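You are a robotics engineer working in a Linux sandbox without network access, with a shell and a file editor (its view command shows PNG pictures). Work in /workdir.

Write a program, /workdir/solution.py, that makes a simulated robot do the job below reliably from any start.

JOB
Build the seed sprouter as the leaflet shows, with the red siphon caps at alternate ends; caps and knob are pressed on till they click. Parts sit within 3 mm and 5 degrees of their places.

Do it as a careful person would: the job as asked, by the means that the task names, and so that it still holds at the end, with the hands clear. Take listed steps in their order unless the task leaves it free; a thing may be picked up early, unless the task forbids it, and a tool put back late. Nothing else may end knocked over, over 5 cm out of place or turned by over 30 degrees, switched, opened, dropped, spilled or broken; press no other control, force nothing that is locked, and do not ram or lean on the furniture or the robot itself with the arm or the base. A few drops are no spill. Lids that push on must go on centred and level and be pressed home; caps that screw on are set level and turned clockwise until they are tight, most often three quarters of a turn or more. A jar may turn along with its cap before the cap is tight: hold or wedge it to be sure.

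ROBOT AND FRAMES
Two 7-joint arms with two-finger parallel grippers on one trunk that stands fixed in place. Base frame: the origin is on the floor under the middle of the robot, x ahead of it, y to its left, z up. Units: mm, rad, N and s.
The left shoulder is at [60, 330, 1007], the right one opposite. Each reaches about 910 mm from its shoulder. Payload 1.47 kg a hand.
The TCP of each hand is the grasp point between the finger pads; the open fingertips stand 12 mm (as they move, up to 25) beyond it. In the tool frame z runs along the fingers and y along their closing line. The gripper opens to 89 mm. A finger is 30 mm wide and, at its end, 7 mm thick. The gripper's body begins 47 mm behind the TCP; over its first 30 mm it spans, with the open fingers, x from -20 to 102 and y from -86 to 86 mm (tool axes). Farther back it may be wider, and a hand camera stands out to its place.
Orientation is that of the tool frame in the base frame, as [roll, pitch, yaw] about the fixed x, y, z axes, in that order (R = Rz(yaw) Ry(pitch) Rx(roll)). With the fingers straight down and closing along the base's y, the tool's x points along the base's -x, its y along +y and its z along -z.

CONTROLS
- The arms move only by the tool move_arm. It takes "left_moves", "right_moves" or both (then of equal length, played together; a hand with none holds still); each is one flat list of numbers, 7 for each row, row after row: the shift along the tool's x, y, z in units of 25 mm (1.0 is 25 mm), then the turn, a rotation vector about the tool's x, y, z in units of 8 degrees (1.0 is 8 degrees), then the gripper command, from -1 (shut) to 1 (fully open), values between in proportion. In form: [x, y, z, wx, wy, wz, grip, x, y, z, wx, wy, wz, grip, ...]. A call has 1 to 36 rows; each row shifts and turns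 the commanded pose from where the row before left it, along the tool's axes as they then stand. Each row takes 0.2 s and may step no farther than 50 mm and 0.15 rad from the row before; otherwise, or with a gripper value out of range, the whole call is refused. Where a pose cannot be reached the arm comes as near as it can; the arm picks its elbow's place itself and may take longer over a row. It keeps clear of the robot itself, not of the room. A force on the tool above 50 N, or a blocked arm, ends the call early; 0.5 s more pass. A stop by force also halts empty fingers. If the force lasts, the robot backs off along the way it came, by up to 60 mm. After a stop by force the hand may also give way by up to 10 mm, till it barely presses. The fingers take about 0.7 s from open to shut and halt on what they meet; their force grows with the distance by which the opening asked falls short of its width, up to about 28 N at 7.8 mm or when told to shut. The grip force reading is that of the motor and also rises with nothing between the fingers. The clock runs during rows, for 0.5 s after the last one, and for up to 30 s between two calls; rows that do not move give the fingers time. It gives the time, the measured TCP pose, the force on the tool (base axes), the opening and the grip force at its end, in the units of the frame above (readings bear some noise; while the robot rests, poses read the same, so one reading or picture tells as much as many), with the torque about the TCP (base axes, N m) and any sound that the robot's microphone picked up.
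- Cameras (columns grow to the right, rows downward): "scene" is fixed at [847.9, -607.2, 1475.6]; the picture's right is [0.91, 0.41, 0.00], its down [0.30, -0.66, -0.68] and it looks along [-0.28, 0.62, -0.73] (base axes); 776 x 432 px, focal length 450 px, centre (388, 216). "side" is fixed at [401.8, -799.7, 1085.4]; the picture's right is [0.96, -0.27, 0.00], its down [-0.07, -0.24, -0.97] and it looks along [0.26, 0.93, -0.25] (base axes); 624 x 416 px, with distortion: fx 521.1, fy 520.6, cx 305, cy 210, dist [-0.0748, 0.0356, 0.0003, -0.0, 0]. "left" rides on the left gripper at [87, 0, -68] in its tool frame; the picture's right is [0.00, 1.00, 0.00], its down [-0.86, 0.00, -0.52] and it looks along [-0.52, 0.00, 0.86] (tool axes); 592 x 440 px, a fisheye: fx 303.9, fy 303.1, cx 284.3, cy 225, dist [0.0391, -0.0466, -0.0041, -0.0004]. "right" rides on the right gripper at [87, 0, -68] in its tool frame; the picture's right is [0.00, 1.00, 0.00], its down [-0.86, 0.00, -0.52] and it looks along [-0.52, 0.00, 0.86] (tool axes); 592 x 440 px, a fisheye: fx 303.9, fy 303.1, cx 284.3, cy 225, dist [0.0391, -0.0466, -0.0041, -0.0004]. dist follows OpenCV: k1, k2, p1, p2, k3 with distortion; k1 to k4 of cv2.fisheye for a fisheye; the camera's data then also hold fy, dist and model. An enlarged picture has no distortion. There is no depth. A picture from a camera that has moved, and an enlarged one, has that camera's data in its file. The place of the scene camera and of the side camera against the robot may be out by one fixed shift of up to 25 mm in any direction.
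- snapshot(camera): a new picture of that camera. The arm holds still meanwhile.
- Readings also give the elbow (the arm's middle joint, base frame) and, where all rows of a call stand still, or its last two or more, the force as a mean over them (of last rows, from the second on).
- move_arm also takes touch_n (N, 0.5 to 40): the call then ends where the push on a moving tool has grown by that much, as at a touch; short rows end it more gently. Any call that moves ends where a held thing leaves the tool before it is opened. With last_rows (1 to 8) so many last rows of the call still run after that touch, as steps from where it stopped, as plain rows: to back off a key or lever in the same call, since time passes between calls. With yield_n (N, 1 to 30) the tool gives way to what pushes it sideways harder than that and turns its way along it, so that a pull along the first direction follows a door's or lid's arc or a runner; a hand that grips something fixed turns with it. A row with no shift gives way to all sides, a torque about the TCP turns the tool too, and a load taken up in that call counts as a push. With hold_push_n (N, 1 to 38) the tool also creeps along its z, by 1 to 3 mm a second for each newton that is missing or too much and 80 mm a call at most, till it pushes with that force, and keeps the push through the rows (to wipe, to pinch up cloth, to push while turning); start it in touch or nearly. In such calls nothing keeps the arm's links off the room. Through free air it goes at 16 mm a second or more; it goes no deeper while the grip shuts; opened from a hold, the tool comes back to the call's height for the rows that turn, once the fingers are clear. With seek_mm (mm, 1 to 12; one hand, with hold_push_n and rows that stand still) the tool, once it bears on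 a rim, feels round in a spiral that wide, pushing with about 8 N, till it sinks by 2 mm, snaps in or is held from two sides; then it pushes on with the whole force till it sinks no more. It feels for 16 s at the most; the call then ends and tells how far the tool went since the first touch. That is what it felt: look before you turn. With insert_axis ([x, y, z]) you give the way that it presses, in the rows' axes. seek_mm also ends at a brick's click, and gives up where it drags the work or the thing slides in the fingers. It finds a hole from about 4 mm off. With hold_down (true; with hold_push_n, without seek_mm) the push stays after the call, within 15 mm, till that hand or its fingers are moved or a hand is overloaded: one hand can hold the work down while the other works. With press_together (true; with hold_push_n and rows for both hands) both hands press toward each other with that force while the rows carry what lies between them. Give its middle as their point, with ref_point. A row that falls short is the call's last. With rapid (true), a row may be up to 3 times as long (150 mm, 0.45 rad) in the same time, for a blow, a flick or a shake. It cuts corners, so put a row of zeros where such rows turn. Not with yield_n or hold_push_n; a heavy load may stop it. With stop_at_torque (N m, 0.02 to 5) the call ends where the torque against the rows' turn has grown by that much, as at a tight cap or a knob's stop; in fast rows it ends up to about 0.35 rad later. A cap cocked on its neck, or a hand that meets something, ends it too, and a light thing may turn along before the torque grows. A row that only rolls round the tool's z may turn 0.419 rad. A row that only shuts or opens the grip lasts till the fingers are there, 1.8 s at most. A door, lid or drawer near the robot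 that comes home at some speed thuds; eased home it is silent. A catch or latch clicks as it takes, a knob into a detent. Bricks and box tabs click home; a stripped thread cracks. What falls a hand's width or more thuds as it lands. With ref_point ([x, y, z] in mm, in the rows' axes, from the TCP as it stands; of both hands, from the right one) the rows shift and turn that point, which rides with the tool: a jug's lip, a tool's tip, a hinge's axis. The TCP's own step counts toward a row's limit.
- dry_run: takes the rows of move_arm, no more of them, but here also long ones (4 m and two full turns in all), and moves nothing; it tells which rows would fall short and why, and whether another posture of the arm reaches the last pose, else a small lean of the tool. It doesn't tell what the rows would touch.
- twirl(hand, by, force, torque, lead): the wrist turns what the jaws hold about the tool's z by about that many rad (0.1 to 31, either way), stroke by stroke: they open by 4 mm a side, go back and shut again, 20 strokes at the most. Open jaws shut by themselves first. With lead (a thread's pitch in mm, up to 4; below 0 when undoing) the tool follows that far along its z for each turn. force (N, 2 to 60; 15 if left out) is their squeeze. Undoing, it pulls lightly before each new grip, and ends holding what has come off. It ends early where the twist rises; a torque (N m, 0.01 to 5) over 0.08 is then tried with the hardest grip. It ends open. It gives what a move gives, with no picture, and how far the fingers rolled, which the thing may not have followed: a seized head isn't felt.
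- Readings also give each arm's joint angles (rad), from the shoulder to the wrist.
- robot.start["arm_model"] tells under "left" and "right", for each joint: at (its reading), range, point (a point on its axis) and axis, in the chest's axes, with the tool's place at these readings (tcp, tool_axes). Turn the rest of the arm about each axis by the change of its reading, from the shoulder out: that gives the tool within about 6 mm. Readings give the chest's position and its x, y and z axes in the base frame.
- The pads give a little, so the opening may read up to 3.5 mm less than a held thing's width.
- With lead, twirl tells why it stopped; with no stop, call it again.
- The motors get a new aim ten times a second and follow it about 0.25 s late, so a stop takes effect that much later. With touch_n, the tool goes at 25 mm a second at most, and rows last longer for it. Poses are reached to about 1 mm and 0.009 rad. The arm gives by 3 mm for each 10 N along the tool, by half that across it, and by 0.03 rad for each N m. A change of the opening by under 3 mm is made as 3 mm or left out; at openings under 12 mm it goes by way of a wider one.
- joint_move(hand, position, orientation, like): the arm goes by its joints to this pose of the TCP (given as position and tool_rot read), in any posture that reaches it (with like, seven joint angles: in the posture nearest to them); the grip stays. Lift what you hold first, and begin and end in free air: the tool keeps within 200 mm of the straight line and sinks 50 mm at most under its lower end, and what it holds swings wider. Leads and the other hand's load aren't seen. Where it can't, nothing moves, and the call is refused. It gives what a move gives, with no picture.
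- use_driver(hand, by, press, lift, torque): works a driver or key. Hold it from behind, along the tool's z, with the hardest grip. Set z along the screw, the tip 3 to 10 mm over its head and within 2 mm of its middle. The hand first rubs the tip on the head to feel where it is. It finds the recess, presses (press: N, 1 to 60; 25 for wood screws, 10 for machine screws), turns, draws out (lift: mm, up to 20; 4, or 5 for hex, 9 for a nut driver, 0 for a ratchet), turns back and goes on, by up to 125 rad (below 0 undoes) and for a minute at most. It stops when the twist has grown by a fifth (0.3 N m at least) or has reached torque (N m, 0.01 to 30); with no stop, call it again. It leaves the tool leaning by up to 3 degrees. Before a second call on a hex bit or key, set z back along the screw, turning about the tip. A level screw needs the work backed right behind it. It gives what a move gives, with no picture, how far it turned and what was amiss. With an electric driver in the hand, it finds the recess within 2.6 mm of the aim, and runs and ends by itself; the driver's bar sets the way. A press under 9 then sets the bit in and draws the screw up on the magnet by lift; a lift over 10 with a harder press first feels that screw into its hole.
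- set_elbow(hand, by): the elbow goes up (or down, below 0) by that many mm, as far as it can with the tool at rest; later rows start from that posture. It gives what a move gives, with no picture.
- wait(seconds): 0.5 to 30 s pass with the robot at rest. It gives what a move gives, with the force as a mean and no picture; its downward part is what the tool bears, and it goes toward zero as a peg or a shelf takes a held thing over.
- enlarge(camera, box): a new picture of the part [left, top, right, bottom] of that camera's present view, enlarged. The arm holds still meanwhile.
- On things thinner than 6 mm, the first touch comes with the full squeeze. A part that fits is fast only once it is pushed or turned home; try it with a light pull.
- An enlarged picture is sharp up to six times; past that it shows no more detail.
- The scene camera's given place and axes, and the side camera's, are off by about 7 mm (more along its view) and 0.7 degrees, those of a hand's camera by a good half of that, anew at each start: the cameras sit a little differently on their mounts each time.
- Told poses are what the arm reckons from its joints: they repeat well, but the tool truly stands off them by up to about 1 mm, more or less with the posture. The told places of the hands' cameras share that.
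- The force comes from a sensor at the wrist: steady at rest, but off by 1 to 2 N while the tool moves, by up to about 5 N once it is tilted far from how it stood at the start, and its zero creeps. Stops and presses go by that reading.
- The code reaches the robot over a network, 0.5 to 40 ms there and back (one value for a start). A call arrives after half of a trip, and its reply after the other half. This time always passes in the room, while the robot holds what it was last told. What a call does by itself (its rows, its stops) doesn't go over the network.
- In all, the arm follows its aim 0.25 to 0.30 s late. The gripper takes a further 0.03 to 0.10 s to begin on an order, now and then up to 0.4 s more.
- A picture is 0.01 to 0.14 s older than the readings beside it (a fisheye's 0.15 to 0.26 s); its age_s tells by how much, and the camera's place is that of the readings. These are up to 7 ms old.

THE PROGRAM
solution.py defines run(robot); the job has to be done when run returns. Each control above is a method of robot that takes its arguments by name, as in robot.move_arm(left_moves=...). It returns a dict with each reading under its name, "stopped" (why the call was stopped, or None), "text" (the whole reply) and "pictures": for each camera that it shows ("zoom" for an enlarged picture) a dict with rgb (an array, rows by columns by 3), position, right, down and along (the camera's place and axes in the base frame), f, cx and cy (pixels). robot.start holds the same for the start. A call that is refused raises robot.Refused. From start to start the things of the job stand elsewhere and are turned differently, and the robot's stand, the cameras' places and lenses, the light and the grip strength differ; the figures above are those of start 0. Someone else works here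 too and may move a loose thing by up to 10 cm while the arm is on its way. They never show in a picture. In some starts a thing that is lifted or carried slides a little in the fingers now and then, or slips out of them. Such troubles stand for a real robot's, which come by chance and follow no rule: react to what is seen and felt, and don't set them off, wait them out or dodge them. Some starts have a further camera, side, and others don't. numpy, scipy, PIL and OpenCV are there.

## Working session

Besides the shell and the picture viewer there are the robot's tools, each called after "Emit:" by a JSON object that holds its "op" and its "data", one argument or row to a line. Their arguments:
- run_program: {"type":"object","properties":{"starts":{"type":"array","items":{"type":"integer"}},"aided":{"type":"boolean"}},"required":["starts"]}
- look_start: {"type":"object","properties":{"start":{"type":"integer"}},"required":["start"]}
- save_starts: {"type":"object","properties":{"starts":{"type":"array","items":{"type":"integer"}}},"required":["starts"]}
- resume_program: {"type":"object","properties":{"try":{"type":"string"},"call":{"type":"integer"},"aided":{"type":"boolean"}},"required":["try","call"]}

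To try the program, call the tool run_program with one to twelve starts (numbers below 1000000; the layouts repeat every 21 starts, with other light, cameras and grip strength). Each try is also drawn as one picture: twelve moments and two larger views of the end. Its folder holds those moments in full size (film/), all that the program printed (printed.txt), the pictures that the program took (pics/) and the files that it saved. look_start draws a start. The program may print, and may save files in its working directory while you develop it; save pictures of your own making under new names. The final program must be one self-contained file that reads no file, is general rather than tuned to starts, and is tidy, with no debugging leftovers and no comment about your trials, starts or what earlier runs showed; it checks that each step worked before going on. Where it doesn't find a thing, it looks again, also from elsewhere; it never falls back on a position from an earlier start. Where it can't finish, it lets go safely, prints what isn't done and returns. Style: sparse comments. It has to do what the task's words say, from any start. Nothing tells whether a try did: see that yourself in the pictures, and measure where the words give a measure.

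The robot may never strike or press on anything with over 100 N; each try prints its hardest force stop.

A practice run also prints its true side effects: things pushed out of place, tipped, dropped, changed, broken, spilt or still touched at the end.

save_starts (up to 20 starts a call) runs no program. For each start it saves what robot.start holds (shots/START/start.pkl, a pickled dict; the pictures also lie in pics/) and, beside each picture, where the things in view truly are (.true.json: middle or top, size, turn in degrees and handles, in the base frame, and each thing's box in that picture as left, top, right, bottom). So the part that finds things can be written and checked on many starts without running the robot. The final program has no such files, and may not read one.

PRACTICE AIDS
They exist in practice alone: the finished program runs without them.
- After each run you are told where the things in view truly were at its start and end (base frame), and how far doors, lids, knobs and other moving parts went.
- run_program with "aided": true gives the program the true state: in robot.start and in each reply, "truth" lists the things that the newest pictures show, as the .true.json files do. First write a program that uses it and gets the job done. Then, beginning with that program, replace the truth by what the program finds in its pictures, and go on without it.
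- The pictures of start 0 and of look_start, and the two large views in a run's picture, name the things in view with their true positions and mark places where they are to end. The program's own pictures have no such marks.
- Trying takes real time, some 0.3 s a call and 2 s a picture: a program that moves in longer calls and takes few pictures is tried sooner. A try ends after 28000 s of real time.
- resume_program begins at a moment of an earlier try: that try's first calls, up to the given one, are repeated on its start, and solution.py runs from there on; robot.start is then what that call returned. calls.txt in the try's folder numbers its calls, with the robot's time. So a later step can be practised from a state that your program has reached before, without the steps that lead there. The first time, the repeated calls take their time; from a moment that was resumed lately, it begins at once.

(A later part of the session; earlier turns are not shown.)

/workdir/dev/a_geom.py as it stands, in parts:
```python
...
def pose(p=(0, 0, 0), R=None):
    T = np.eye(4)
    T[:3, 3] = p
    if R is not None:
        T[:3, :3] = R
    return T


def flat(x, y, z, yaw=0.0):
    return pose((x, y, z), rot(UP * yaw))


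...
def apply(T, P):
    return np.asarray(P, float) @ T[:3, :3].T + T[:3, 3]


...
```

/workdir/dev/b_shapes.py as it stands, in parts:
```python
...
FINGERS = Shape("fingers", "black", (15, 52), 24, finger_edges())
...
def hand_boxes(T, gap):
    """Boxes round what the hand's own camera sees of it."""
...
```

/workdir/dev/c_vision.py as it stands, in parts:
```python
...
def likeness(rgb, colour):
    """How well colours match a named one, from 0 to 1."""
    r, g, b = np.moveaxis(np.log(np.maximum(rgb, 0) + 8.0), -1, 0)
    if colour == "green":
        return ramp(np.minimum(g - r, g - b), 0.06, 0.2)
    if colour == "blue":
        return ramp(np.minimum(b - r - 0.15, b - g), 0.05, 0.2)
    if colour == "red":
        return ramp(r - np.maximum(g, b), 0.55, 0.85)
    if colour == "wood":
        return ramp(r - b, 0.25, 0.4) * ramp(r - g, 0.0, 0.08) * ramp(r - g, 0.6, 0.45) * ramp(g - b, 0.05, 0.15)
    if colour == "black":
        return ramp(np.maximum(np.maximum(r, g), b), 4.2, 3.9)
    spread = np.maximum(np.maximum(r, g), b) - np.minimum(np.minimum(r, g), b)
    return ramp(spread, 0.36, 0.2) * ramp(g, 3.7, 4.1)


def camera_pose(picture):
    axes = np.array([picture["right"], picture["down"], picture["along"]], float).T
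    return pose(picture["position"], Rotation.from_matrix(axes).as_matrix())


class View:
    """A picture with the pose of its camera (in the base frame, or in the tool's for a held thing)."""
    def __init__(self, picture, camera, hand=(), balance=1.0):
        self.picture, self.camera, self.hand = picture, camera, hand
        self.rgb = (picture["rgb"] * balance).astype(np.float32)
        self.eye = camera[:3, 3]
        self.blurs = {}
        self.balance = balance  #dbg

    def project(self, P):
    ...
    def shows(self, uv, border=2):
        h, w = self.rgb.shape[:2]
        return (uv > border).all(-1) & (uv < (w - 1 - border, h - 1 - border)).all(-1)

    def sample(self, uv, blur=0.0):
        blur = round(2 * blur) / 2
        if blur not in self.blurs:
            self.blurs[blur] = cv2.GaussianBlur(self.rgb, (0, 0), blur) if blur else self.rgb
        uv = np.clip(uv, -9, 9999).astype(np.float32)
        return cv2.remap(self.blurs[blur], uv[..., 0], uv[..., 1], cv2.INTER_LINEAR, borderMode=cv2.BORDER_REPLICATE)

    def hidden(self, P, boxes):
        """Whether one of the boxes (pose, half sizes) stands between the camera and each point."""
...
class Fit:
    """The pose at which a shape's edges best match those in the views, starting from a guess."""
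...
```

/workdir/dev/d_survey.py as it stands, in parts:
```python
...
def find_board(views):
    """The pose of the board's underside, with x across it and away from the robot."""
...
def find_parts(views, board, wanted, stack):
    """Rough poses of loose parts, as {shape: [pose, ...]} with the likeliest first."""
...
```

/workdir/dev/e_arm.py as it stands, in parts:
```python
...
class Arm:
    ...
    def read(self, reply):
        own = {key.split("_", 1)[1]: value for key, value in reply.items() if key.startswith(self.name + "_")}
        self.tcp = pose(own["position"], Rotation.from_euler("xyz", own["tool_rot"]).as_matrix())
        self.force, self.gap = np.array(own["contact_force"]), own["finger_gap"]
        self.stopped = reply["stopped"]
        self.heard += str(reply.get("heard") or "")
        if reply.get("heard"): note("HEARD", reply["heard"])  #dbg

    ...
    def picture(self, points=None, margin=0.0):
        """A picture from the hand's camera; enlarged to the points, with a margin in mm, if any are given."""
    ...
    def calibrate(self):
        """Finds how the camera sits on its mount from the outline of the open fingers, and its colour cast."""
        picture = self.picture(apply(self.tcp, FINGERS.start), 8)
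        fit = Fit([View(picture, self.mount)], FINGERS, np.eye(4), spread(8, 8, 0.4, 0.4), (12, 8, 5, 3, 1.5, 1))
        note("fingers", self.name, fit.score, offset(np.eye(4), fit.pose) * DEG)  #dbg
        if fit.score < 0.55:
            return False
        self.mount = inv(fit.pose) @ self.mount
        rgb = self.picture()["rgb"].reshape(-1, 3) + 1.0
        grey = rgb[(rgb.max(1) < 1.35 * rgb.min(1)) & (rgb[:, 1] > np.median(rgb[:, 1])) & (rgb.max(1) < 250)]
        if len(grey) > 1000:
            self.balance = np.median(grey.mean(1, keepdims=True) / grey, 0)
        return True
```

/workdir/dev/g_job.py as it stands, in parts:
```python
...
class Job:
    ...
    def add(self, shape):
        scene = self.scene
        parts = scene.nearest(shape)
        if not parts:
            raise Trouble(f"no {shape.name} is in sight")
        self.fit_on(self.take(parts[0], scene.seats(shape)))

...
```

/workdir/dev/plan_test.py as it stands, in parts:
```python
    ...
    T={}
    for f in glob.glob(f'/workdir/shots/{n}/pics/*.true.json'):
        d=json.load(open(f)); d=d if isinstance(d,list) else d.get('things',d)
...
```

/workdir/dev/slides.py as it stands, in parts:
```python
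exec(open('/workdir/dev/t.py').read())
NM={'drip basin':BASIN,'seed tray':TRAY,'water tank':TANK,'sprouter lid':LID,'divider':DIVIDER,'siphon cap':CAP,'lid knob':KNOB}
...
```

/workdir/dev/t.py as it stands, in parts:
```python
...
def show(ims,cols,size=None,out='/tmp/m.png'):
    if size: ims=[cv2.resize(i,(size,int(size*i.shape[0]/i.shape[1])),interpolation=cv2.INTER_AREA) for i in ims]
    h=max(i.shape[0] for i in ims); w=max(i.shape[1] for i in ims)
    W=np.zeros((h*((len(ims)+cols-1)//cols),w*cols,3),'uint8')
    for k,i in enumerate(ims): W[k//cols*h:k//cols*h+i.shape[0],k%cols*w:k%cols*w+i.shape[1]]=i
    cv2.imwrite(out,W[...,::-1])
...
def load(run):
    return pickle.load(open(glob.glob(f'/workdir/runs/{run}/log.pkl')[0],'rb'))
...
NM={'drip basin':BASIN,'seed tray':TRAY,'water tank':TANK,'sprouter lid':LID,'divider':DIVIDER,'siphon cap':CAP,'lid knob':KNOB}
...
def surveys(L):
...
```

```bash
cd /workdir/dev; cat > /tmp/a.py <<'E'
exec(open('/workdir/dev/t.py').read())
from PIL import Image
ims=[]
for n in sorted(int(d) for d in os.listdir('/workdir/shots') if d.isdigit() and int(d)>=100):
    for h in('left','right'):
        f=glob.glob(f'/workdir/shots/{n}/pics/*{h}.png')[0]
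        im=np.array(Image.open(f).convert('RGB')); ims.append(cv2.resize(im,(148,110),interpolation=cv2.INTER_AREA)); cv2.putText(ims[-1],str(n)+h[0],(2,12),0,.4,(255,255,0),1)
show(ims,10)
E
python3 /tmp/a.py
```

```text
(no output)
```

View /tmp/m.png

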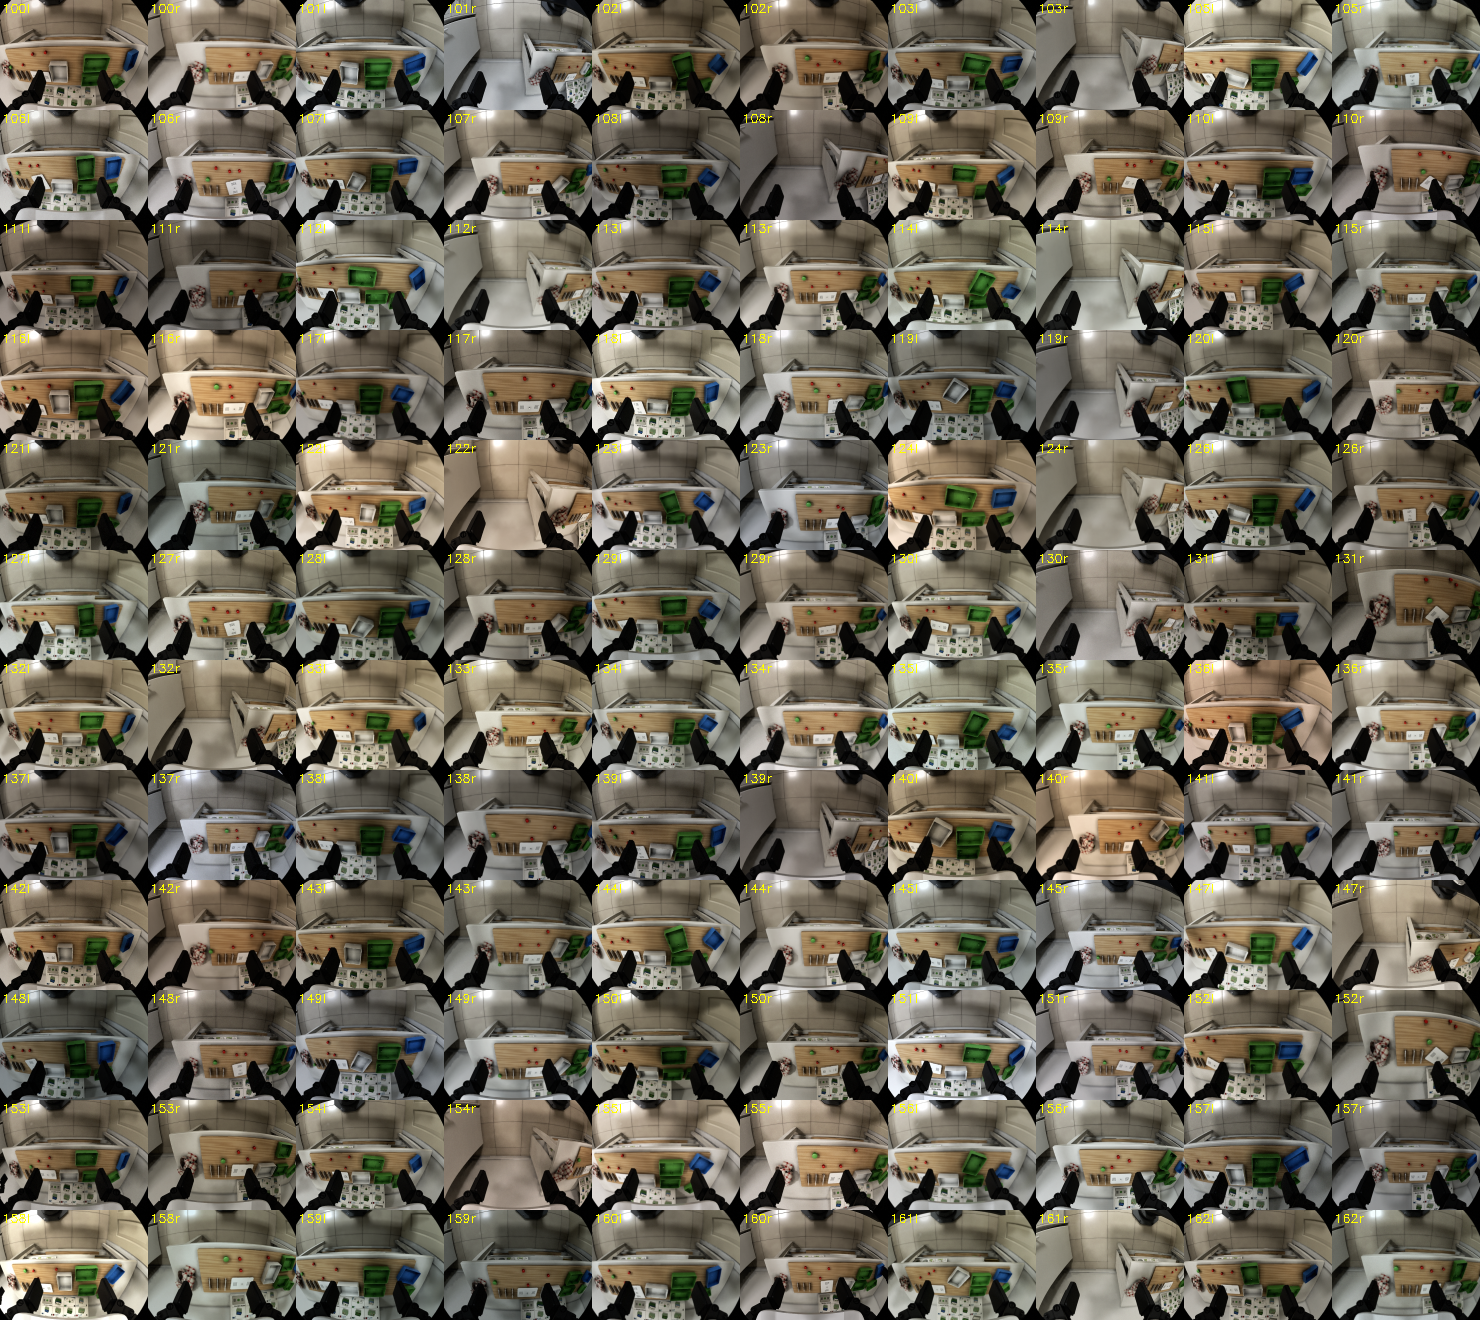

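```bash
cd /workdir/dev; cat > /tmp/a.py <<'E'
exec(open('/workdir/dev/t.py').read())
P={'left':[],'right':[]}
for n in sorted(int(d) for d in os.listdir('/workdir/shots') if d.isdigit()):
    s=pickle.load(open(f'/workdir/shots/{n}/start.pkl','rb'))
    for h in P:
        p=s[h+'_position']; P[h].append(p)
        if abs(p[1])>450 or p[2]<980 or p[0]>560 or p[0]<380: print(n,h,p,np.round(s[h+'_tool_rot'],2),np.round(s[h+'_joint angles'],1))
for h in P: print(h,np.percentile(P[h],[0,10,50,90,100],axis=0))
E
python3 /tmp/a.py
```

```text
1 left [375.4, 113.2, 1071.2] [-3.14  0.   -3.14] [ 0.9 -0.3 -0.3  2.1 -0.1  1.4 -2.5]
2 left [359.1, 156.9, 1094.8] [-3.14  0.   -3.14] [ 1.1 -0.5 -0.4  2.1 -0.2  1.5 -2.4]
3 right [352.4, -170.7, 1094.7] [ 3.14  0.   -3.14] [ 1.1 -0.5 -0.4  2.1 -0.2  1.5 -2.4]
5 right [349.2, -178.1, 1099.4] [-3.14  0.   -3.14] [ 1.1 -0.6 -0.4  2.1 -0.2  1.5 -2.4]
8 right [360.2, -153.8, 1086.2] [3.14 0.   3.14] [ 1.  -0.5 -0.4  2.1 -0.2  1.5 -2.4]
11 right [379.2, -97.1, 1102.2] [ 3.14  0.   -3.14] [ 0.8 -0.3 -0.2  1.9 -0.   1.5 -2.5]
13 left [320.7, 633.8, 1087.3] [ 3.14  0.   -3.14] [-1.  -0.3  0.1  2.   0.   1.4  2.3]
15 left [348.1, 179.1, 1108.3] [-3.14  0.    3.14] [ 0.9 -0.5 -0.3  2.1 -0.2  1.6 -2.5]
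15 right [379.1, -98.7, 1090.3] [3.14 0.   3.14] [ 0.8 -0.3 -0.2  2.  -0.   1.4 -2.5]
101 right [355.0, -600.6, 1106.6] [3.14 0.   3.14] [-0.6 -0.3 -0.1  1.9 -0.   1.5  2.4]
103 right [458.4, -657.9, 1106.3] [-3.14  0.    3.14] [-0.5  0.2 -0.3  1.5  0.   1.5  2.4]
108 right [452.3, -665.2, 1084.0] [-3.14 -0.   -3.14] [-0.3  0.2 -0.5  1.5  0.1  1.5  2.4]
112 right [387.1, -560.6, 1073.2] [3.14 0.   3.14] [-0.9 -0.3  0.2  2.   0.1  1.4  2.5]
114 right [446.2, -672.4, 1019.8] [-3.14  0.    3.14] [-0.6  0.1 -0.1  1.7  0.   1.3  2.4]
119 right [371.8, -581.3, 1068.7] [-3.14  0.    3.14] [-0.9 -0.3  0.2  2.   0.   1.4  2.4]
120 right [363.5, -145.5, 1101.9] [-3.14  0.    3.14] [ 1.  -0.4 -0.4  2.  -0.1  1.5 -2.4]
122 left [369.0, 130.8, 1084.1] [3.14 0.   3.14] [ 0.8 -0.4 -0.2  2.1 -0.1  1.4 -2.5]
122 right [440.3, -679.2, 1000.1] [-3.14  0.    3.14] [-0.5  0.1 -0.3  1.8  0.   1.2  2.4]
124 right [458.4, -658.1, 1101.7] [-3.14  0.   -3.14] [-0.5  0.1 -0.3  1.5  0.   1.5  2.4]
127 left [375.1, 110.1, 1079.3] [3.14 0.   3.14] [ 1.1 -0.3 -0.4  2.  -0.1  1.4 -2.4]
129 right [360.4, -153.3, 1090.9] [ 3.14  0.   -3.14] [ 1.1 -0.5 -0.4  2.1 -0.2  1.5 -2.4]
130 left [359.0, 156.9, 1087.4] [-3.14  0.   -3.14] [ 1.1 -0.5 -0.4  2.1 -0.2  1.5 -2.4]
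130 right [376.9, -574.6, 1071.2] [ 3.14 -0.    3.14] [-0.8 -0.3  0.2  2.   0.   1.4  2.4]
131 left [356.1, 163.0, 1097.6] [-3.14  0.   -3.14] [ 1.1 -0.5 -0.4  2.1 -0.2  1.5 -2.4]
131 right [566.1, -299.7, 1020.3] [-3.14  0.    3.14] [ 2.  -0.7 -1.5  1.7 -0.7  1.5 -2.6]
132 right [393.0, -552.6, 1049.8] [3.14 0.   3.14] [-0.9 -0.3  0.2  2.1  0.1  1.3  2.5]
133 right [373.2, -116.4, 1079.5] [-3.14  0.   -3.14] [ 1.1 -0.4 -0.4  2.1 -0.1  1.4 -2.4]
134 left [377.6, 103.4, 1095.6] [3.14 0.   3.14] [ 0.9 -0.3 -0.2  2.  -0.1  1.5 -2.5]
137 right [376.4, -108.1, 1107.5] [-3.14 -0.   -3.14] [ 0.9 -0.3 -0.3  1.9 -0.1  1.5 -2.5]
139 right [381.1, -569.3, 1063.9] [ 3.14  0.   -3.14] [-0.8 -0.3  0.2  2.   0.   1.4  2.5]
141 left [358.5, 156.8, 1099.8] [3.14 0.   3.14] [ 1.1 -0.5 -0.4  2.1 -0.2  1.5 -2.4]
141 right [370.7, -129.0, 1076.8] [-3.14  0.    3.13] [ 1.1 -0.4 -0.4  2.1 -0.2  1.4 -2.4]
145 right [361.5, -150.6, 1097.7] [3.14 0.   3.14] [ 1.  -0.5 -0.4  2.1 -0.2  1.5 -2.4]
147 right [321.1, -633.5, 1044.8] [3.14 0.   3.14] [-0.2 -0.3 -0.6  2.1 -0.2  1.3  2.5]
150 right [354.2, -166.7, 1094.2] [-3.14  0.   -3.14] [ 1.1 -0.5 -0.4  2.1 -0.2  1.5 -2.4]
151 right [366.1, -139.0, 1097.0] [3.14 0.   3.14] [ 1.  -0.4 -0.4  2.1 -0.1  1.5 -2.4]
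152 right [561.5, -299.3, 1021.0] [3.14 0.   3.14] [ 1.9 -0.6 -1.5  1.7 -0.6  1.5 -2.6]
154 left [378.3, 266.5, 1107.8] [ 3.14  0.   -3.14] [ 1.  -0.6 -0.6  2.1 -0.3  1.6 -2.6]
154 right [481.5, -627.9, 1023.5] [3.14 0.   3.14] [-0.4  0.1 -0.3  1.7  0.   1.3  2.5]
157 right [378.8, -266.3, 1108.8] [3.14 0.   3.14] [ 1.3 -0.8 -0.7  2.1 -0.5  1.7 -2.4]
158 left [379.2, 264.9, 1087.5] [3.14 0.   3.14] [ 1.4 -0.9 -0.8  2.1 -0.6  1.7 -2.3]
161 left [343.0, 187.9, 1108.7] [3.14 0.   3.14] [ 1.  -0.6 -0.4  2.1 -0.2  1.6 -2.4]
161 right [372.0, -580.9, 1081.3] [ 3.14  0.   -3.14] [-0.9 -0.3  0.2  2.   0.   1.4  2.4]
left [[ 320.7    74.3  1000.4 ]
 [ 374.49  131.34 1012.33]
 [ 422.25  201.75 1051.75]
 [ 461.2   273.16 1095.8 ]
 [ 476.2   633.8  1108.7 ]]
right [[ 321.1  -679.2  1000.1 ]
 [ 363.3  -583.23 1014.52]
 [ 422.3  -185.45 1051.1 ]
 [ 470.82 -107.16 1101.93]
 [ 566.1   -47.7  1109.3 ]]
```

```bash
cd /workdir/dev; python3 - <<'E'
def sub(f,a,b):
    s=open(f).read(); assert s.count(a)==1,(f,a,s.count(a)); open(f,'w').write(s.replace(a,b))
sub('c_vision.py','''def camera_pose(''','''def white_balance(rgb):
    """Gains that make the palest surfaces in a picture an even light grey."""
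    logs = np.log(rgb.reshape(-1, 3)[::3] + 1.0)
    logs = logs[logs.max(1) < np.log(250)]
    pale = logs[logs[:, 2] > np.percentile(logs[:, 2], 75)]
    cast = pale - pale[:, 1:2]
    pale = pale[np.abs(cast - np.median(cast, 0)).max(1) < 0.12]
    return 160 / np.exp(pale.mean(0))


def camera_pose(''')
sub('c_vision.py','''(picture["rgb"] * balance).astype(np.float32)''','''np.minimum(picture["rgb"] * balance, 255 * np.min(balance)).astype(np.float32)''')
s=open('e_arm.py').read()
a=s.index('        rgb = self.picture()["rgb"].reshape'); b=s.index('        return True\n',a)
s=s[:a]+s[b:]
s=s.replace('''        picture = self.picture(apply(self.tcp, FINGERS.start), 8)
        fit = Fit([View(picture, self.mount)],''','''        picture = self.picture(apply(self.tcp, FINGERS.start), 8)
        self.balance = white_balance(self.picture()["rgb"])
        fit = Fit([View(picture, self.mount, (), self.balance)],''')
open('e_arm.py','w').write(s)
E
cat > /tmp/a.py <<'E'
exec(open('/workdir/dev/t.py').read())
import json
R={k:[] for k in('lid','wood','tray','tank','gain')}; ims=[]
for n in sorted(int(d) for d in os.listdir('/workdir/shots') if d.isdigit()):
    s=pickle.load(open(f'/workdir/shots/{n}/start.pkl','rb'))
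    for h in('left','right'):
        p=s['pictures'][h]
        if abs(s[h+'_position'][1])>450: continue
        b=white_balance(p['rgb']); v=View(p,camera_pose(p),(),b); R['gain'].append([*b,b[0]/b[2]])
        ims.append((abs(np.log(b[0]/b[2]/.88))+abs(np.log(b[1])),'%d%s'%(n,h[0]),v.rgb.clip(0,255).astype('uint8')))
        d=json.load(open(glob.glob(f'/workdir/shots/{n}/pics/*{h}.true.json')[0])); d=d if isinstance(d,list) else d.get('things',d)
        T0=pose(s[h+'_position'],Rotation.from_euler('xyz',s[h+'_tool_rot']).as_matrix()); hb=[(T,hh+10) for T,hh in hand_boxes(T0,88.8)]
        for t in d:
            k={'sprouter lid':'lid','seed tray':'tray','water tank':'tank','siphon cap':'wood'}.get(t['name'])
            if not k: continue
            P=np.array(t['centre'])+np.array([(x,y,0) for x in(-14,14) for y in(-14,14)])*(2 if k=='wood' else 1)+{'wood':(20,0,-8)}.get(k,(0,0,0))
            uv=v.project(P); ok=v.shows(uv,30)&~v.hidden(P,hb)
            if ok.all():
                r,g,bb=np.median(np.log(v.sample(uv[None],1)[0]+8),0); R[k].append((r-g,g-bb,r-bb,g))
for k in R: print(k,len(R[k]),'\n',np.percentile(R[k],[1,10,50,90,99],axis=0).T)
ims.sort(key=lambda a:-a[0]); print([i[1] for i in ims[:16]])
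show([i[2] for i in ims[:16]],4,360)
E
python3 /tmp/a.py
```

```text
lid 26 
 [[-0.03 -0.02 -0.02 -0.02 -0.01]
 [-0.04 -0.03 -0.02 -0.02 -0.02]
 [-0.06 -0.06 -0.04 -0.03 -0.03]
 [ 5.2   5.23  5.27  5.31  5.34]]
wood 174 
 [[0.08 0.15 0.18 0.2  0.21]
 [0.13 0.24 0.28 0.32 0.35]
 [0.21 0.39 0.46 0.52 0.56]
 [4.48 4.64 4.82 4.95 5.05]]
tray 201 
 [[-0.82 -0.73 -0.63 -0.57 -0.53]
 [ 0.75  0.81  0.92  1.05  1.16]
 [ 0.08  0.21  0.29  0.38  0.44]
 [ 3.74  3.93  4.22  4.5   4.7 ]]
tank 45 
 [[-1.02 -0.92 -0.8  -0.6  -0.5 ]
 [-0.84 -0.78 -0.65 -0.6  -0.58]
 [-1.76 -1.66 -1.45 -1.27 -1.21]
 [ 2.85  3.26  3.78  4.1   4.25]]
gain 145 
 [[0.75 0.81 0.98 1.14 1.33]
 [0.78 0.84 1.01 1.14 1.31]
 [0.8  0.89 1.07 1.26 1.41]
 [0.77 0.82 0.92 0.99 1.08]]
['18r', '5l', '159r', '111r', '148l', '151l', '0r', '14r', '111l', '17r', '108l', '118l', '135l', '116r', '158l', '18l']
```

View /tmp/m.png

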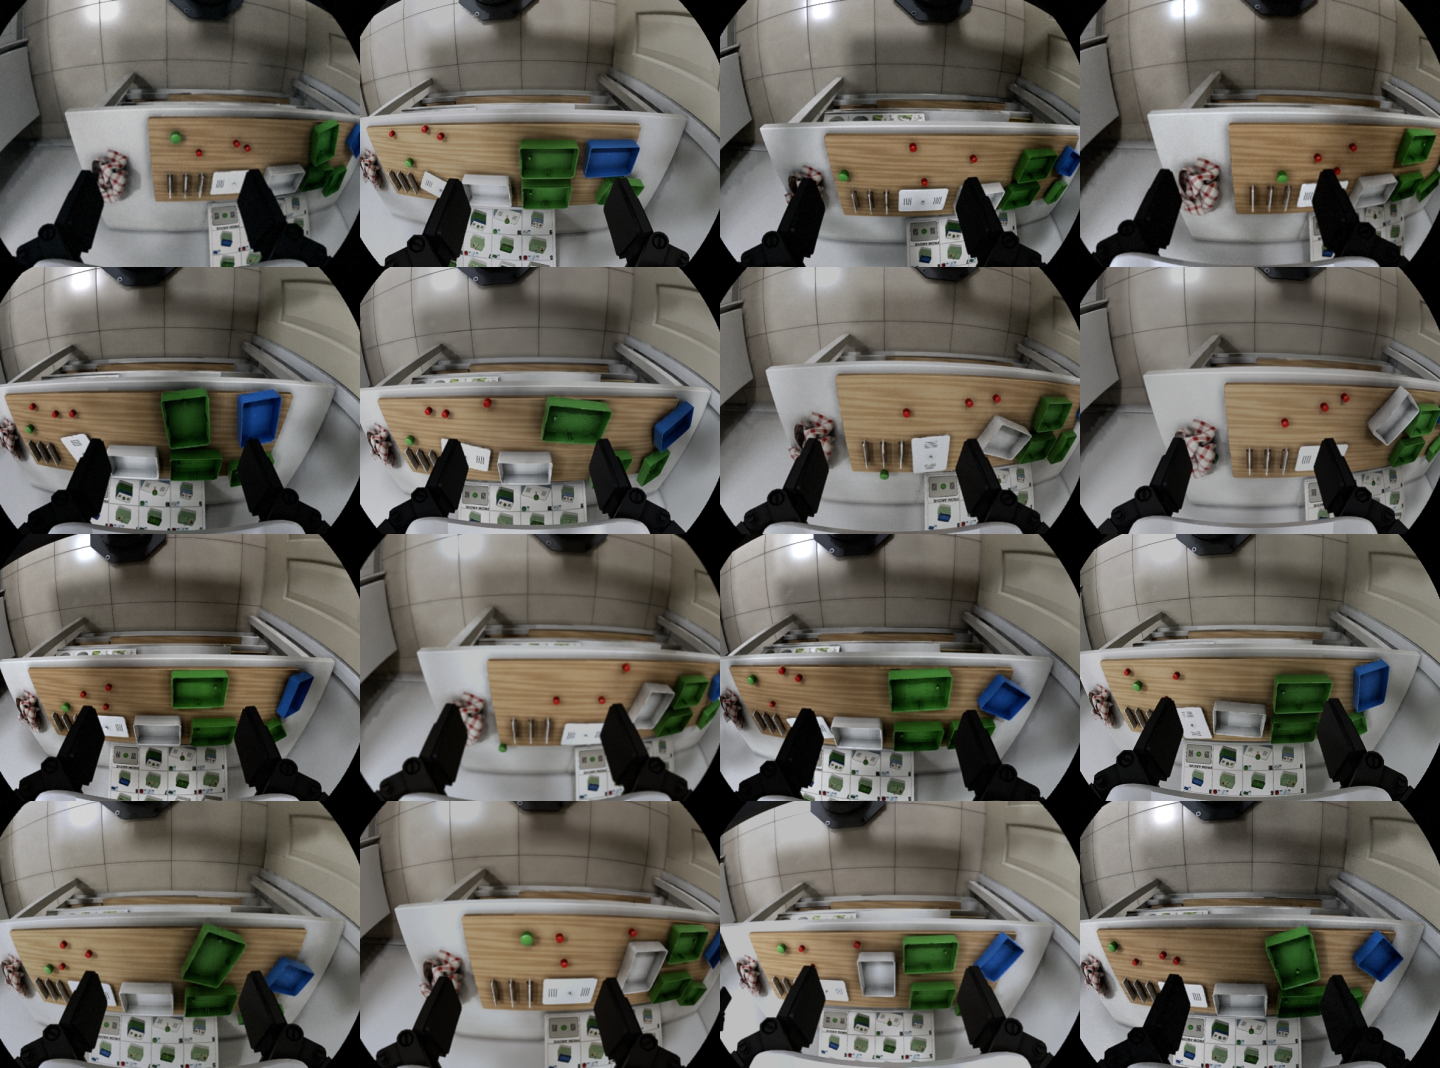

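```bash
cd /workdir/dev; sed -i 's/return ramp(spread, 0.36, 0.2) \* ramp(g, 3.7, 4.1)/return ramp(spread, 0.33, 0.18) * ramp(g, 3.6, 4.0)/; s/ramp(r - b, 0.25, 0.4)/ramp(r - b, 0.2, 0.33)/' c_vision.py; cat > survey_test.py <<'E'
exec(open('/workdir/dev/t.py').read())
import time
def tp(t):
    return np.array(t['centre'])
runs=sorted(sum([glob.glob('/workdir/runs/'+a) for a in sys.argv[2:]],[]))
for run in runs[int(sys.argv[1])::2]:
    L=pickle.load(open(run+'/log.pkl','rb'))
    arms,S=surveys(L)
    done=set()
    for j,(k,V,truth) in enumerate(S):
        if j==0:
            first=[v for v in V]; B=find_board(V[:2])
        else:
            if len(V)<5: continue
        b=[t for t in truth if t['name']=='drip basin']
        st=[t for t in truth if t['name'] in NM and j and b and np.linalg.norm(tp(t)[:2]-tp(b[0])[:2])<60 and abs(b[0]['centre'][0]-580)<25]
        key=len(st),tuple(sorted(tuple(t['centre']) for t in truth if t['name'] in NM and t not in st))
        if key in done: continue
        done.add(key)
        box=None
        if st:
            top=max(t['foot_top_z'][1] for t in st); box=(flat(*b[0]['centre'][:2],(756+top)/2,np.radians(b[0]['yaw'])),np.array([68,48,(top-756)/2]))
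        loose=[t for t in truth if t['name'] in NM and t not in st]
        wanted=Counter(NM[t['name']] for t in loose)
        t0=time.time(); F=find_parts(V,B,wanted,box); bad=[]; worst=0
        for t in loose:
            sh=NM[t['name']]
            Ts=[getattr(T,'pose',T) for T in F[sh]]
            e=[np.linalg.norm((apply(T,sh.middle)-t['centre'])[:2]) for T in Ts]
            if not e or min(e)>6 or np.argmin(e)>=wanted[sh]: bad.append('%s %s tilt %d: %s'%(sh.name,t['centre'],t['tilt'],np.round(e)))
            else: worst=max(worst,min(e))
        print(run[-11:],k,[a.calibrated for a in arms.values()],'board z %.1f'%B[2,3],'worst %.1f'%worst,'%.0fs'%(time.time()-t0),bad,flush=True)
E
(python3 survey_test.py 0 '00[789]_*' > /tmp/s0.txt 2>&1 &); python3 survey_test.py 1 '00[789]_*' > /tmp/s1.txt 2>&1; sleep 20; cat /tmp/s0.txt /tmp/s1.txt
```

```text
/007_start1 25 [True, True] board z 739.1 worst 1.7 12s []
/008_start1 25 [True, True] board z 739.6 worst 1.7 12s []
/008_start1 309 [True, True] board z 739.6 worst 1.5 3s []
/008_start4 21 [True, True] board z 739.8 worst 2.2 10s []
/008_start6 23 [True, True] board z 739.0 worst 2.1 10s []
009_start10 25 [True, True] board z 740.7 worst 4.6 12s []
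009_start10 113 [True, True] board z 740.7 worst 3.0 9s ['divider [734.0, -250.0, 768.0] tilt 0: [46. 92.  7.]']
009_start10 261 [True, True] board z 740.7 worst 2.9 7s []
009_start12 23 [True, True] board z 739.0 worst 1.9 11s []
009_start15 23 [True, True] board z 740.5 worst 2.4 11s []
009_start15 286 [True, True] board z 740.5 worst 2.6 5s []
009_start15 440 [True, True] board z 740.5 worst 2.9 5s []
009_start17 23 [True, True] board z 737.9 worst 1.8 11s []
009_start17 43 [True, True] board z 737.9 worst 2.1 10s []
009_start17 396 [True, True] board z 737.9 worst 2.2 6s []
009_start17 683 [True, True] board z 737.9 worst 1.7 5s []
009_start19 23 [True, True] board z 737.7 worst 2.7 11s []
/009_start8 25 [True, True] board z 737.6 worst 2.7 12s []
/007_start2 23 [True, True] board z 737.8 worst 2.4 11s []
/008_start3 23 [True, True] board z 741.1 worst 3.1 11s []
/008_start3 139 [True, True] board z 741.1 worst 3.1 8s []
/008_start5 25 [True, True] board z 738.5 worst 3.4 12s []
/008_start7 23 [True, True] board z 738.7 worst 2.1 11s []
009_start11 23 [True, True] board z 736.6 worst 3.3 11s []
009_start13 23 [True, True] board z 738.3 worst 1.6 12s []
009_start16 23 [True, True] board z 737.1 worst 2.5 12s []
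009_start16 348 [True, True] board z 737.1 worst 3.4 3s ['lid [739.0, 35.0, 765.0] tilt 180: []']
009_start18 23 [True, True] board z 737.4 worst 2.2 11s []
009_start18 79 [True, True] board z 737.4 worst 2.2 10s ['siphon cap [706.0, -33.0, 773.0] tilt 0: [185. 131. 303. 331.]']
/009_start6 23 [True, True] board z 737.6 worst 2.1 11s []
/009_start6 133 [True, True] board z 737.6 worst 2.7 8s []
/009_start9 23 [True, True] board z 742.4 worst 4.1 11s []
/009_start9 215 [True, True] board z 742.4 worst 2.5 7s []
```

```bash
cd /workdir/dev; wc -l *.py build.sh; cat build.sh; cat a_geom.py b_shapes.py
```

```text
   87 a_geom.py
  133 b_shapes.py
   40 base0.py
  180 c_vision.py
   72 collect.py
  165 d_survey.py
  189 e_arm.py
  193 f_plan.py
  339 g_job.py
   11 mont.py
   48 plan_test.py
   27 slides.py
   32 survey_test.py
   89 t.py
   65 tracer.py
    5 build.sh
 1675 total
#!/bin/bash
# build.sh [final]
cd /workdir
if [ "$1" = final ]; then cat dev/[a-h]_*.py | grep -v '#dbg$' > solution.py; else cat dev/[a-h]_*.py dev/tracer.py > solution.py; fi
python3 -m py_compile solution.py && wc solution.py
"""Builds the seed sprouter: basin, three trays with cap and divider, tank, lid and knob."""
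import copy
import itertools
from collections import Counter

import cv2
import numpy as np
from scipy.ndimage import maximum_filter1d
from scipy.spatial.transform import Rotation

UP = np.array([0.0, 0.0, 1.0])
TURN = 2 * np.pi


def unit(v):
    return v / np.maximum(np.linalg.norm(v, axis=-1, keepdims=True), 1e-12)


def rot(v):
    return Rotation.from_rotvec(np.asarray(v, float)).as_matrix()


def rotvec(R):
    return Rotation.from_matrix(R[:3, :3]).as_rotvec()


def pose(p=(0, 0, 0), R=None):
    T = np.eye(4)
    T[:3, 3] = p
    if R is not None:
        T[:3, :3] = R
    return T


def flat(x, y, z, yaw=0.0):
    return pose((x, y, z), rot(UP * yaw))


def inv(T):
    return pose(-T[:3, :3].T @ T[:3, 3], T[:3, :3].T)


def apply(T, P):
    return np.asarray(P, float) @ T[:3, :3].T + T[:3, 3]


def nudge(d):
    return pose(d[:3], rot(d[3:]))


def offset(A, B):
    """The shift and turn from A to B, in A's axes."""
    D = inv(A) @ B
    return np.r_[D[:3, 3], rotvec(D)]


def shifted(T, v):
    return pose(T[:3, 3] + v, T[:3, :3])


def raised(T, h):
    return shifted(T, UP * h)


def at_height(T, z):
    return raised(T, z - T[2, 3])


def yaw_of(T):
    return np.arctan2(T[1, 0] - T[0, 1], T[0, 0] + T[1, 1])


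def tilt_of(T):
    return np.degrees(np.arccos(np.clip(T[2, 2], -1, 1)))


def wrap(a, period=TURN):
    return (a + period / 2) % period - period / 2


def hand_down(yaw, lean=0.0):
    """Tool axes with the fingers down; a positive lean raises the camera's side (degrees)."""
    return rot(UP * np.radians(yaw)) @ np.diag([-1.0, 1.0, -1.0]) @ rot((0, np.radians(lean), 0))


class Trouble(Exception):
    """A step did not go as planned."""


# Parts. Each has its origin in the middle of its underside, z up; a tray's post is at its +x end.

def outline(a, b, r, arcs, along_x, along_y):
    """Corner points of a rounded rectangle with half sizes a and b, anticlockwise."""
    centres = np.array([(1, 1), (-1, 1), (-1, -1), (1, -1), (1, 1)]) * (a - r, b - r)
    points = []
    for k in range(4):
        turns = (k + np.arange(arcs + 1) / max(arcs, 1)) * np.pi / 2
        arc = r * np.c_[np.cos(turns), np.sin(turns)]
        steps = along_y if k % 2 else along_x
        points += list(centres[k] + arc[:-1])
        points += [centres[k] + (centres[k + 1] - centres[k]) * i / steps + arc[-1] for i in range(steps)]
    return np.array(points)


def lofted(rings, arcs, along_x=0, along_y=0):
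    """Edges of the surface through the rings (a, b, r, z, kind), listed from the bottom up and inward.

    An edge is (start, end, normal of one face, normal of the other, sharp, within the outline).
    """
    V = np.array([np.c_[p, np.full(len(p), z)] for a, b, r, z, _ in rings
                  for p in [outline(a, b, r, arcs, along_x, along_y)]])
    W = np.roll(V, -1, axis=1)
    N = unit(np.cross(W[:-1] - V[:-1], V[1:] - V[:-1]))
    ends = np.broadcast_to(UP, V[:1].shape)
    N = np.concatenate([-ends, N, ends])
    edges = []
    for i, (*_, kind) in enumerate(rings):
        for j in range(V.shape[1]):
            if kind != "hidden":
                edges.append((V[i, j], W[i, j], N[i, j], N[i + 1, j], kind != "smooth", kind == "inner"))
            if i and kind != "inner" and "hidden" != kind and N[i, j] @ N[i, j - 1] < 0.9999:
                count = int(np.ceil(np.linalg.norm(V[i, j] - V[i - 1, j]) / 7))
                cuts = np.linspace(V[i - 1, j], V[i, j], count + 1)
                edges += [(p, q, N[i, j - 1], N[i, j], arcs == 0, False) for p, q in zip(cuts, cuts[1:])]
    return edges


def turned(profile, arcs):
    return lofted([(r, r, r, z, kind) for r, z, kind in profile], arcs)


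def container(foot, height):
    return lofted([(68, 48, 8, foot, "sharp"), (68, 48, 8, height, "sharp"),
                   (66.3, 46.3, 6.3, height, "inner"), (65, 45, 5, height - 1.3, "inner"),
                   (65, 45, 5, foot + 2, "hidden")], 3, 10, 7)


def lid_edges():
    edges = lofted([(68, 48, 8, 5, "sharp"), (68, 48, 8, 8, "sharp")], 3, 10, 7)
    for x in (-52, -46, -40, -34, 34, 40, 46, 52):
        for side in (-1, 1):
            for y in (-15, -5, 5):
                p = np.array([x + side * 1.0, y, 8.0])
                edges.append((p, p + (0, 10, 0), UP, np.array([-side * 0.01, 0, -1.0]), True, False))
    return edges


def finger_edges():
    """The outline of the open fingers in the tool frame, as the hand's camera sees it."""
    lines = [((15, 52.1, 8), (15, 52.1, -7), (0, 1, 0), (1, 0, 0)),
             ((13.8, 47.2, 11.7), (13.8, 51, 11.7), (0, 0, 1), (1, 0, 0)),
             ((10, 44.6, 10.8), (-10, 44.6, 10.8), (0, 0, 1), (0, -1, 0)),
             ((-14.6, 44.6, 6), (-14.6, 44.6, -22), (-1, 0, 0), (0, -1, 0))]
    edges = []
    for mirror in ((1, 1, 1), (1, -1, 1)):
        for a, b, n1, n2 in np.array(lines, float) * mirror:
            cuts = np.linspace(a, b, 6)
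            edges += [(p, q, n1, n2, True, False) for p, q in zip(cuts, cuts[1:])]
    return edges


class Shape:
    """A kind of part. A grip is (x, y, height of the fingertips, tool's yaw, room along the pads)."""

    def __init__(self, name, colour, half, height, edges, grips=(), width=3.0, symmetry=2):
        self.name, self.colour, self.height = name, colour, height
        self.half = np.array([*half, height / 2])
        self.middle = UP * height / 2
        self.start, self.end, self.n1, self.n2, self.sharp, self.inner = map(np.array, zip(*edges))
        self.grips, self.width = grips, width
        self.turns = [flat(0, 0, 0, TURN * k / symmetry) for k in range(symmetry)]
        self.round = symmetry > 2

    def box(self, T, margin=0.0):
        return T @ pose(self.middle), self.half + margin

    def corners(self, T):
        return apply(T, self.middle + self.half * list(itertools.product((-1, 1), repeat=3)))


def wall_grips(z, places):
    ends = [(x, 0, z, yaw, 0) for x in (-66.5, 66.5) for yaw in (90, 270)]
    return ends + [(x, y, z, yaw, 0) for x in places for y in (-46.5, 46.5) for yaw in (0, 180)]


BASIN = Shape("drip basin", "white", (68, 48), 40, container(0, 40), wall_grips(22, (0,)))
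TRAY = Shape("seed tray", "green", (68, 48), 38, container(5, 38), wall_grips(21, (-30, 30)), symmetry=1)
TANK = Shape("water tank", "blue", (68, 48), 38, container(5, 38), wall_grips(21, (0,)))
LID = Shape("lid", "white", (68, 48), 8, lid_edges(), [(0, 0, 9.5, yaw, 8) for yaw in range(0, 180, 30)], 8)
DIVIDER = Shape("divider", "white", (1.5, 44.5), 24,
                lofted([(0.95, 42.6, 0, 0, "sharp"), (1.5, 44.6, 0, 2, "smooth"),
                        (1.5, 44.6, 0, 22, "smooth"), (0.95, 42.6, 0, 24, "sharp")], 0, 2, 10),
                [(0, y, 10.5, 90, 0) for y in (0, -18, 18)])
CAP = Shape("siphon cap", "red", (8, 8), 16, turned([(8, 0, "sharp"), (8, 14, "sharp"), (6, 16, "sharp")], 3),
            [(0, 0, 3, 0, 6)], 16, 24)
KNOB = Shape("knob", "green", (13, 13), 22,
             turned([(10.5, 0, "sharp"), (13, 12, "smooth"), (12.8, 19.5, "smooth"), (8, 21.7, "smooth")], 8),
             [(0, 0, 4, 0, 4)], 26, 24)
FINGERS = Shape("fingers", "black", (15, 52), 24, finger_edges())
BOARD = Shape("board", "wood", (150, 410), 16,
              lofted([(150, 410, 6, 0, "sharp"), (150, 410, 6, 16, "sharp")], 1, 12, 32))
CONTAINERS = (BASIN, TRAY, TANK)
POST = np.array([44.0, 0.0, 17.3])
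FOOT, FLOOR, PIN_TOP = 5.0, 7.4, 19.0


def tip_reach(gap):
    """How far the fingertips stand beyond the TCP."""
    return np.interp(gap, (25, 45, 65, 80, 89), (25.2, 23.9, 20.5, 16, 12))


def hand_boxes(T, gap):
    """Boxes round what the hand's own camera sees of it."""
    tip = tip_reach(gap)
    parts = [((0, 0, -80), (34, 90, 35))]
    for side in (-1, 1):
        parts += [((0, side * (gap / 2 + 4.2), tip - 21), (15.5, 3.8, 21.5)),
                  ((0, side * (gap / 2 + 7), tip - 29), (12, 6.5, 21.5)),
                  ((0, side * (gap / 2 + 28), tip - 62), (13, 28, 22))]
    return [(T @ pose(centre), np.array(half, float)) for centre, half in parts]
```

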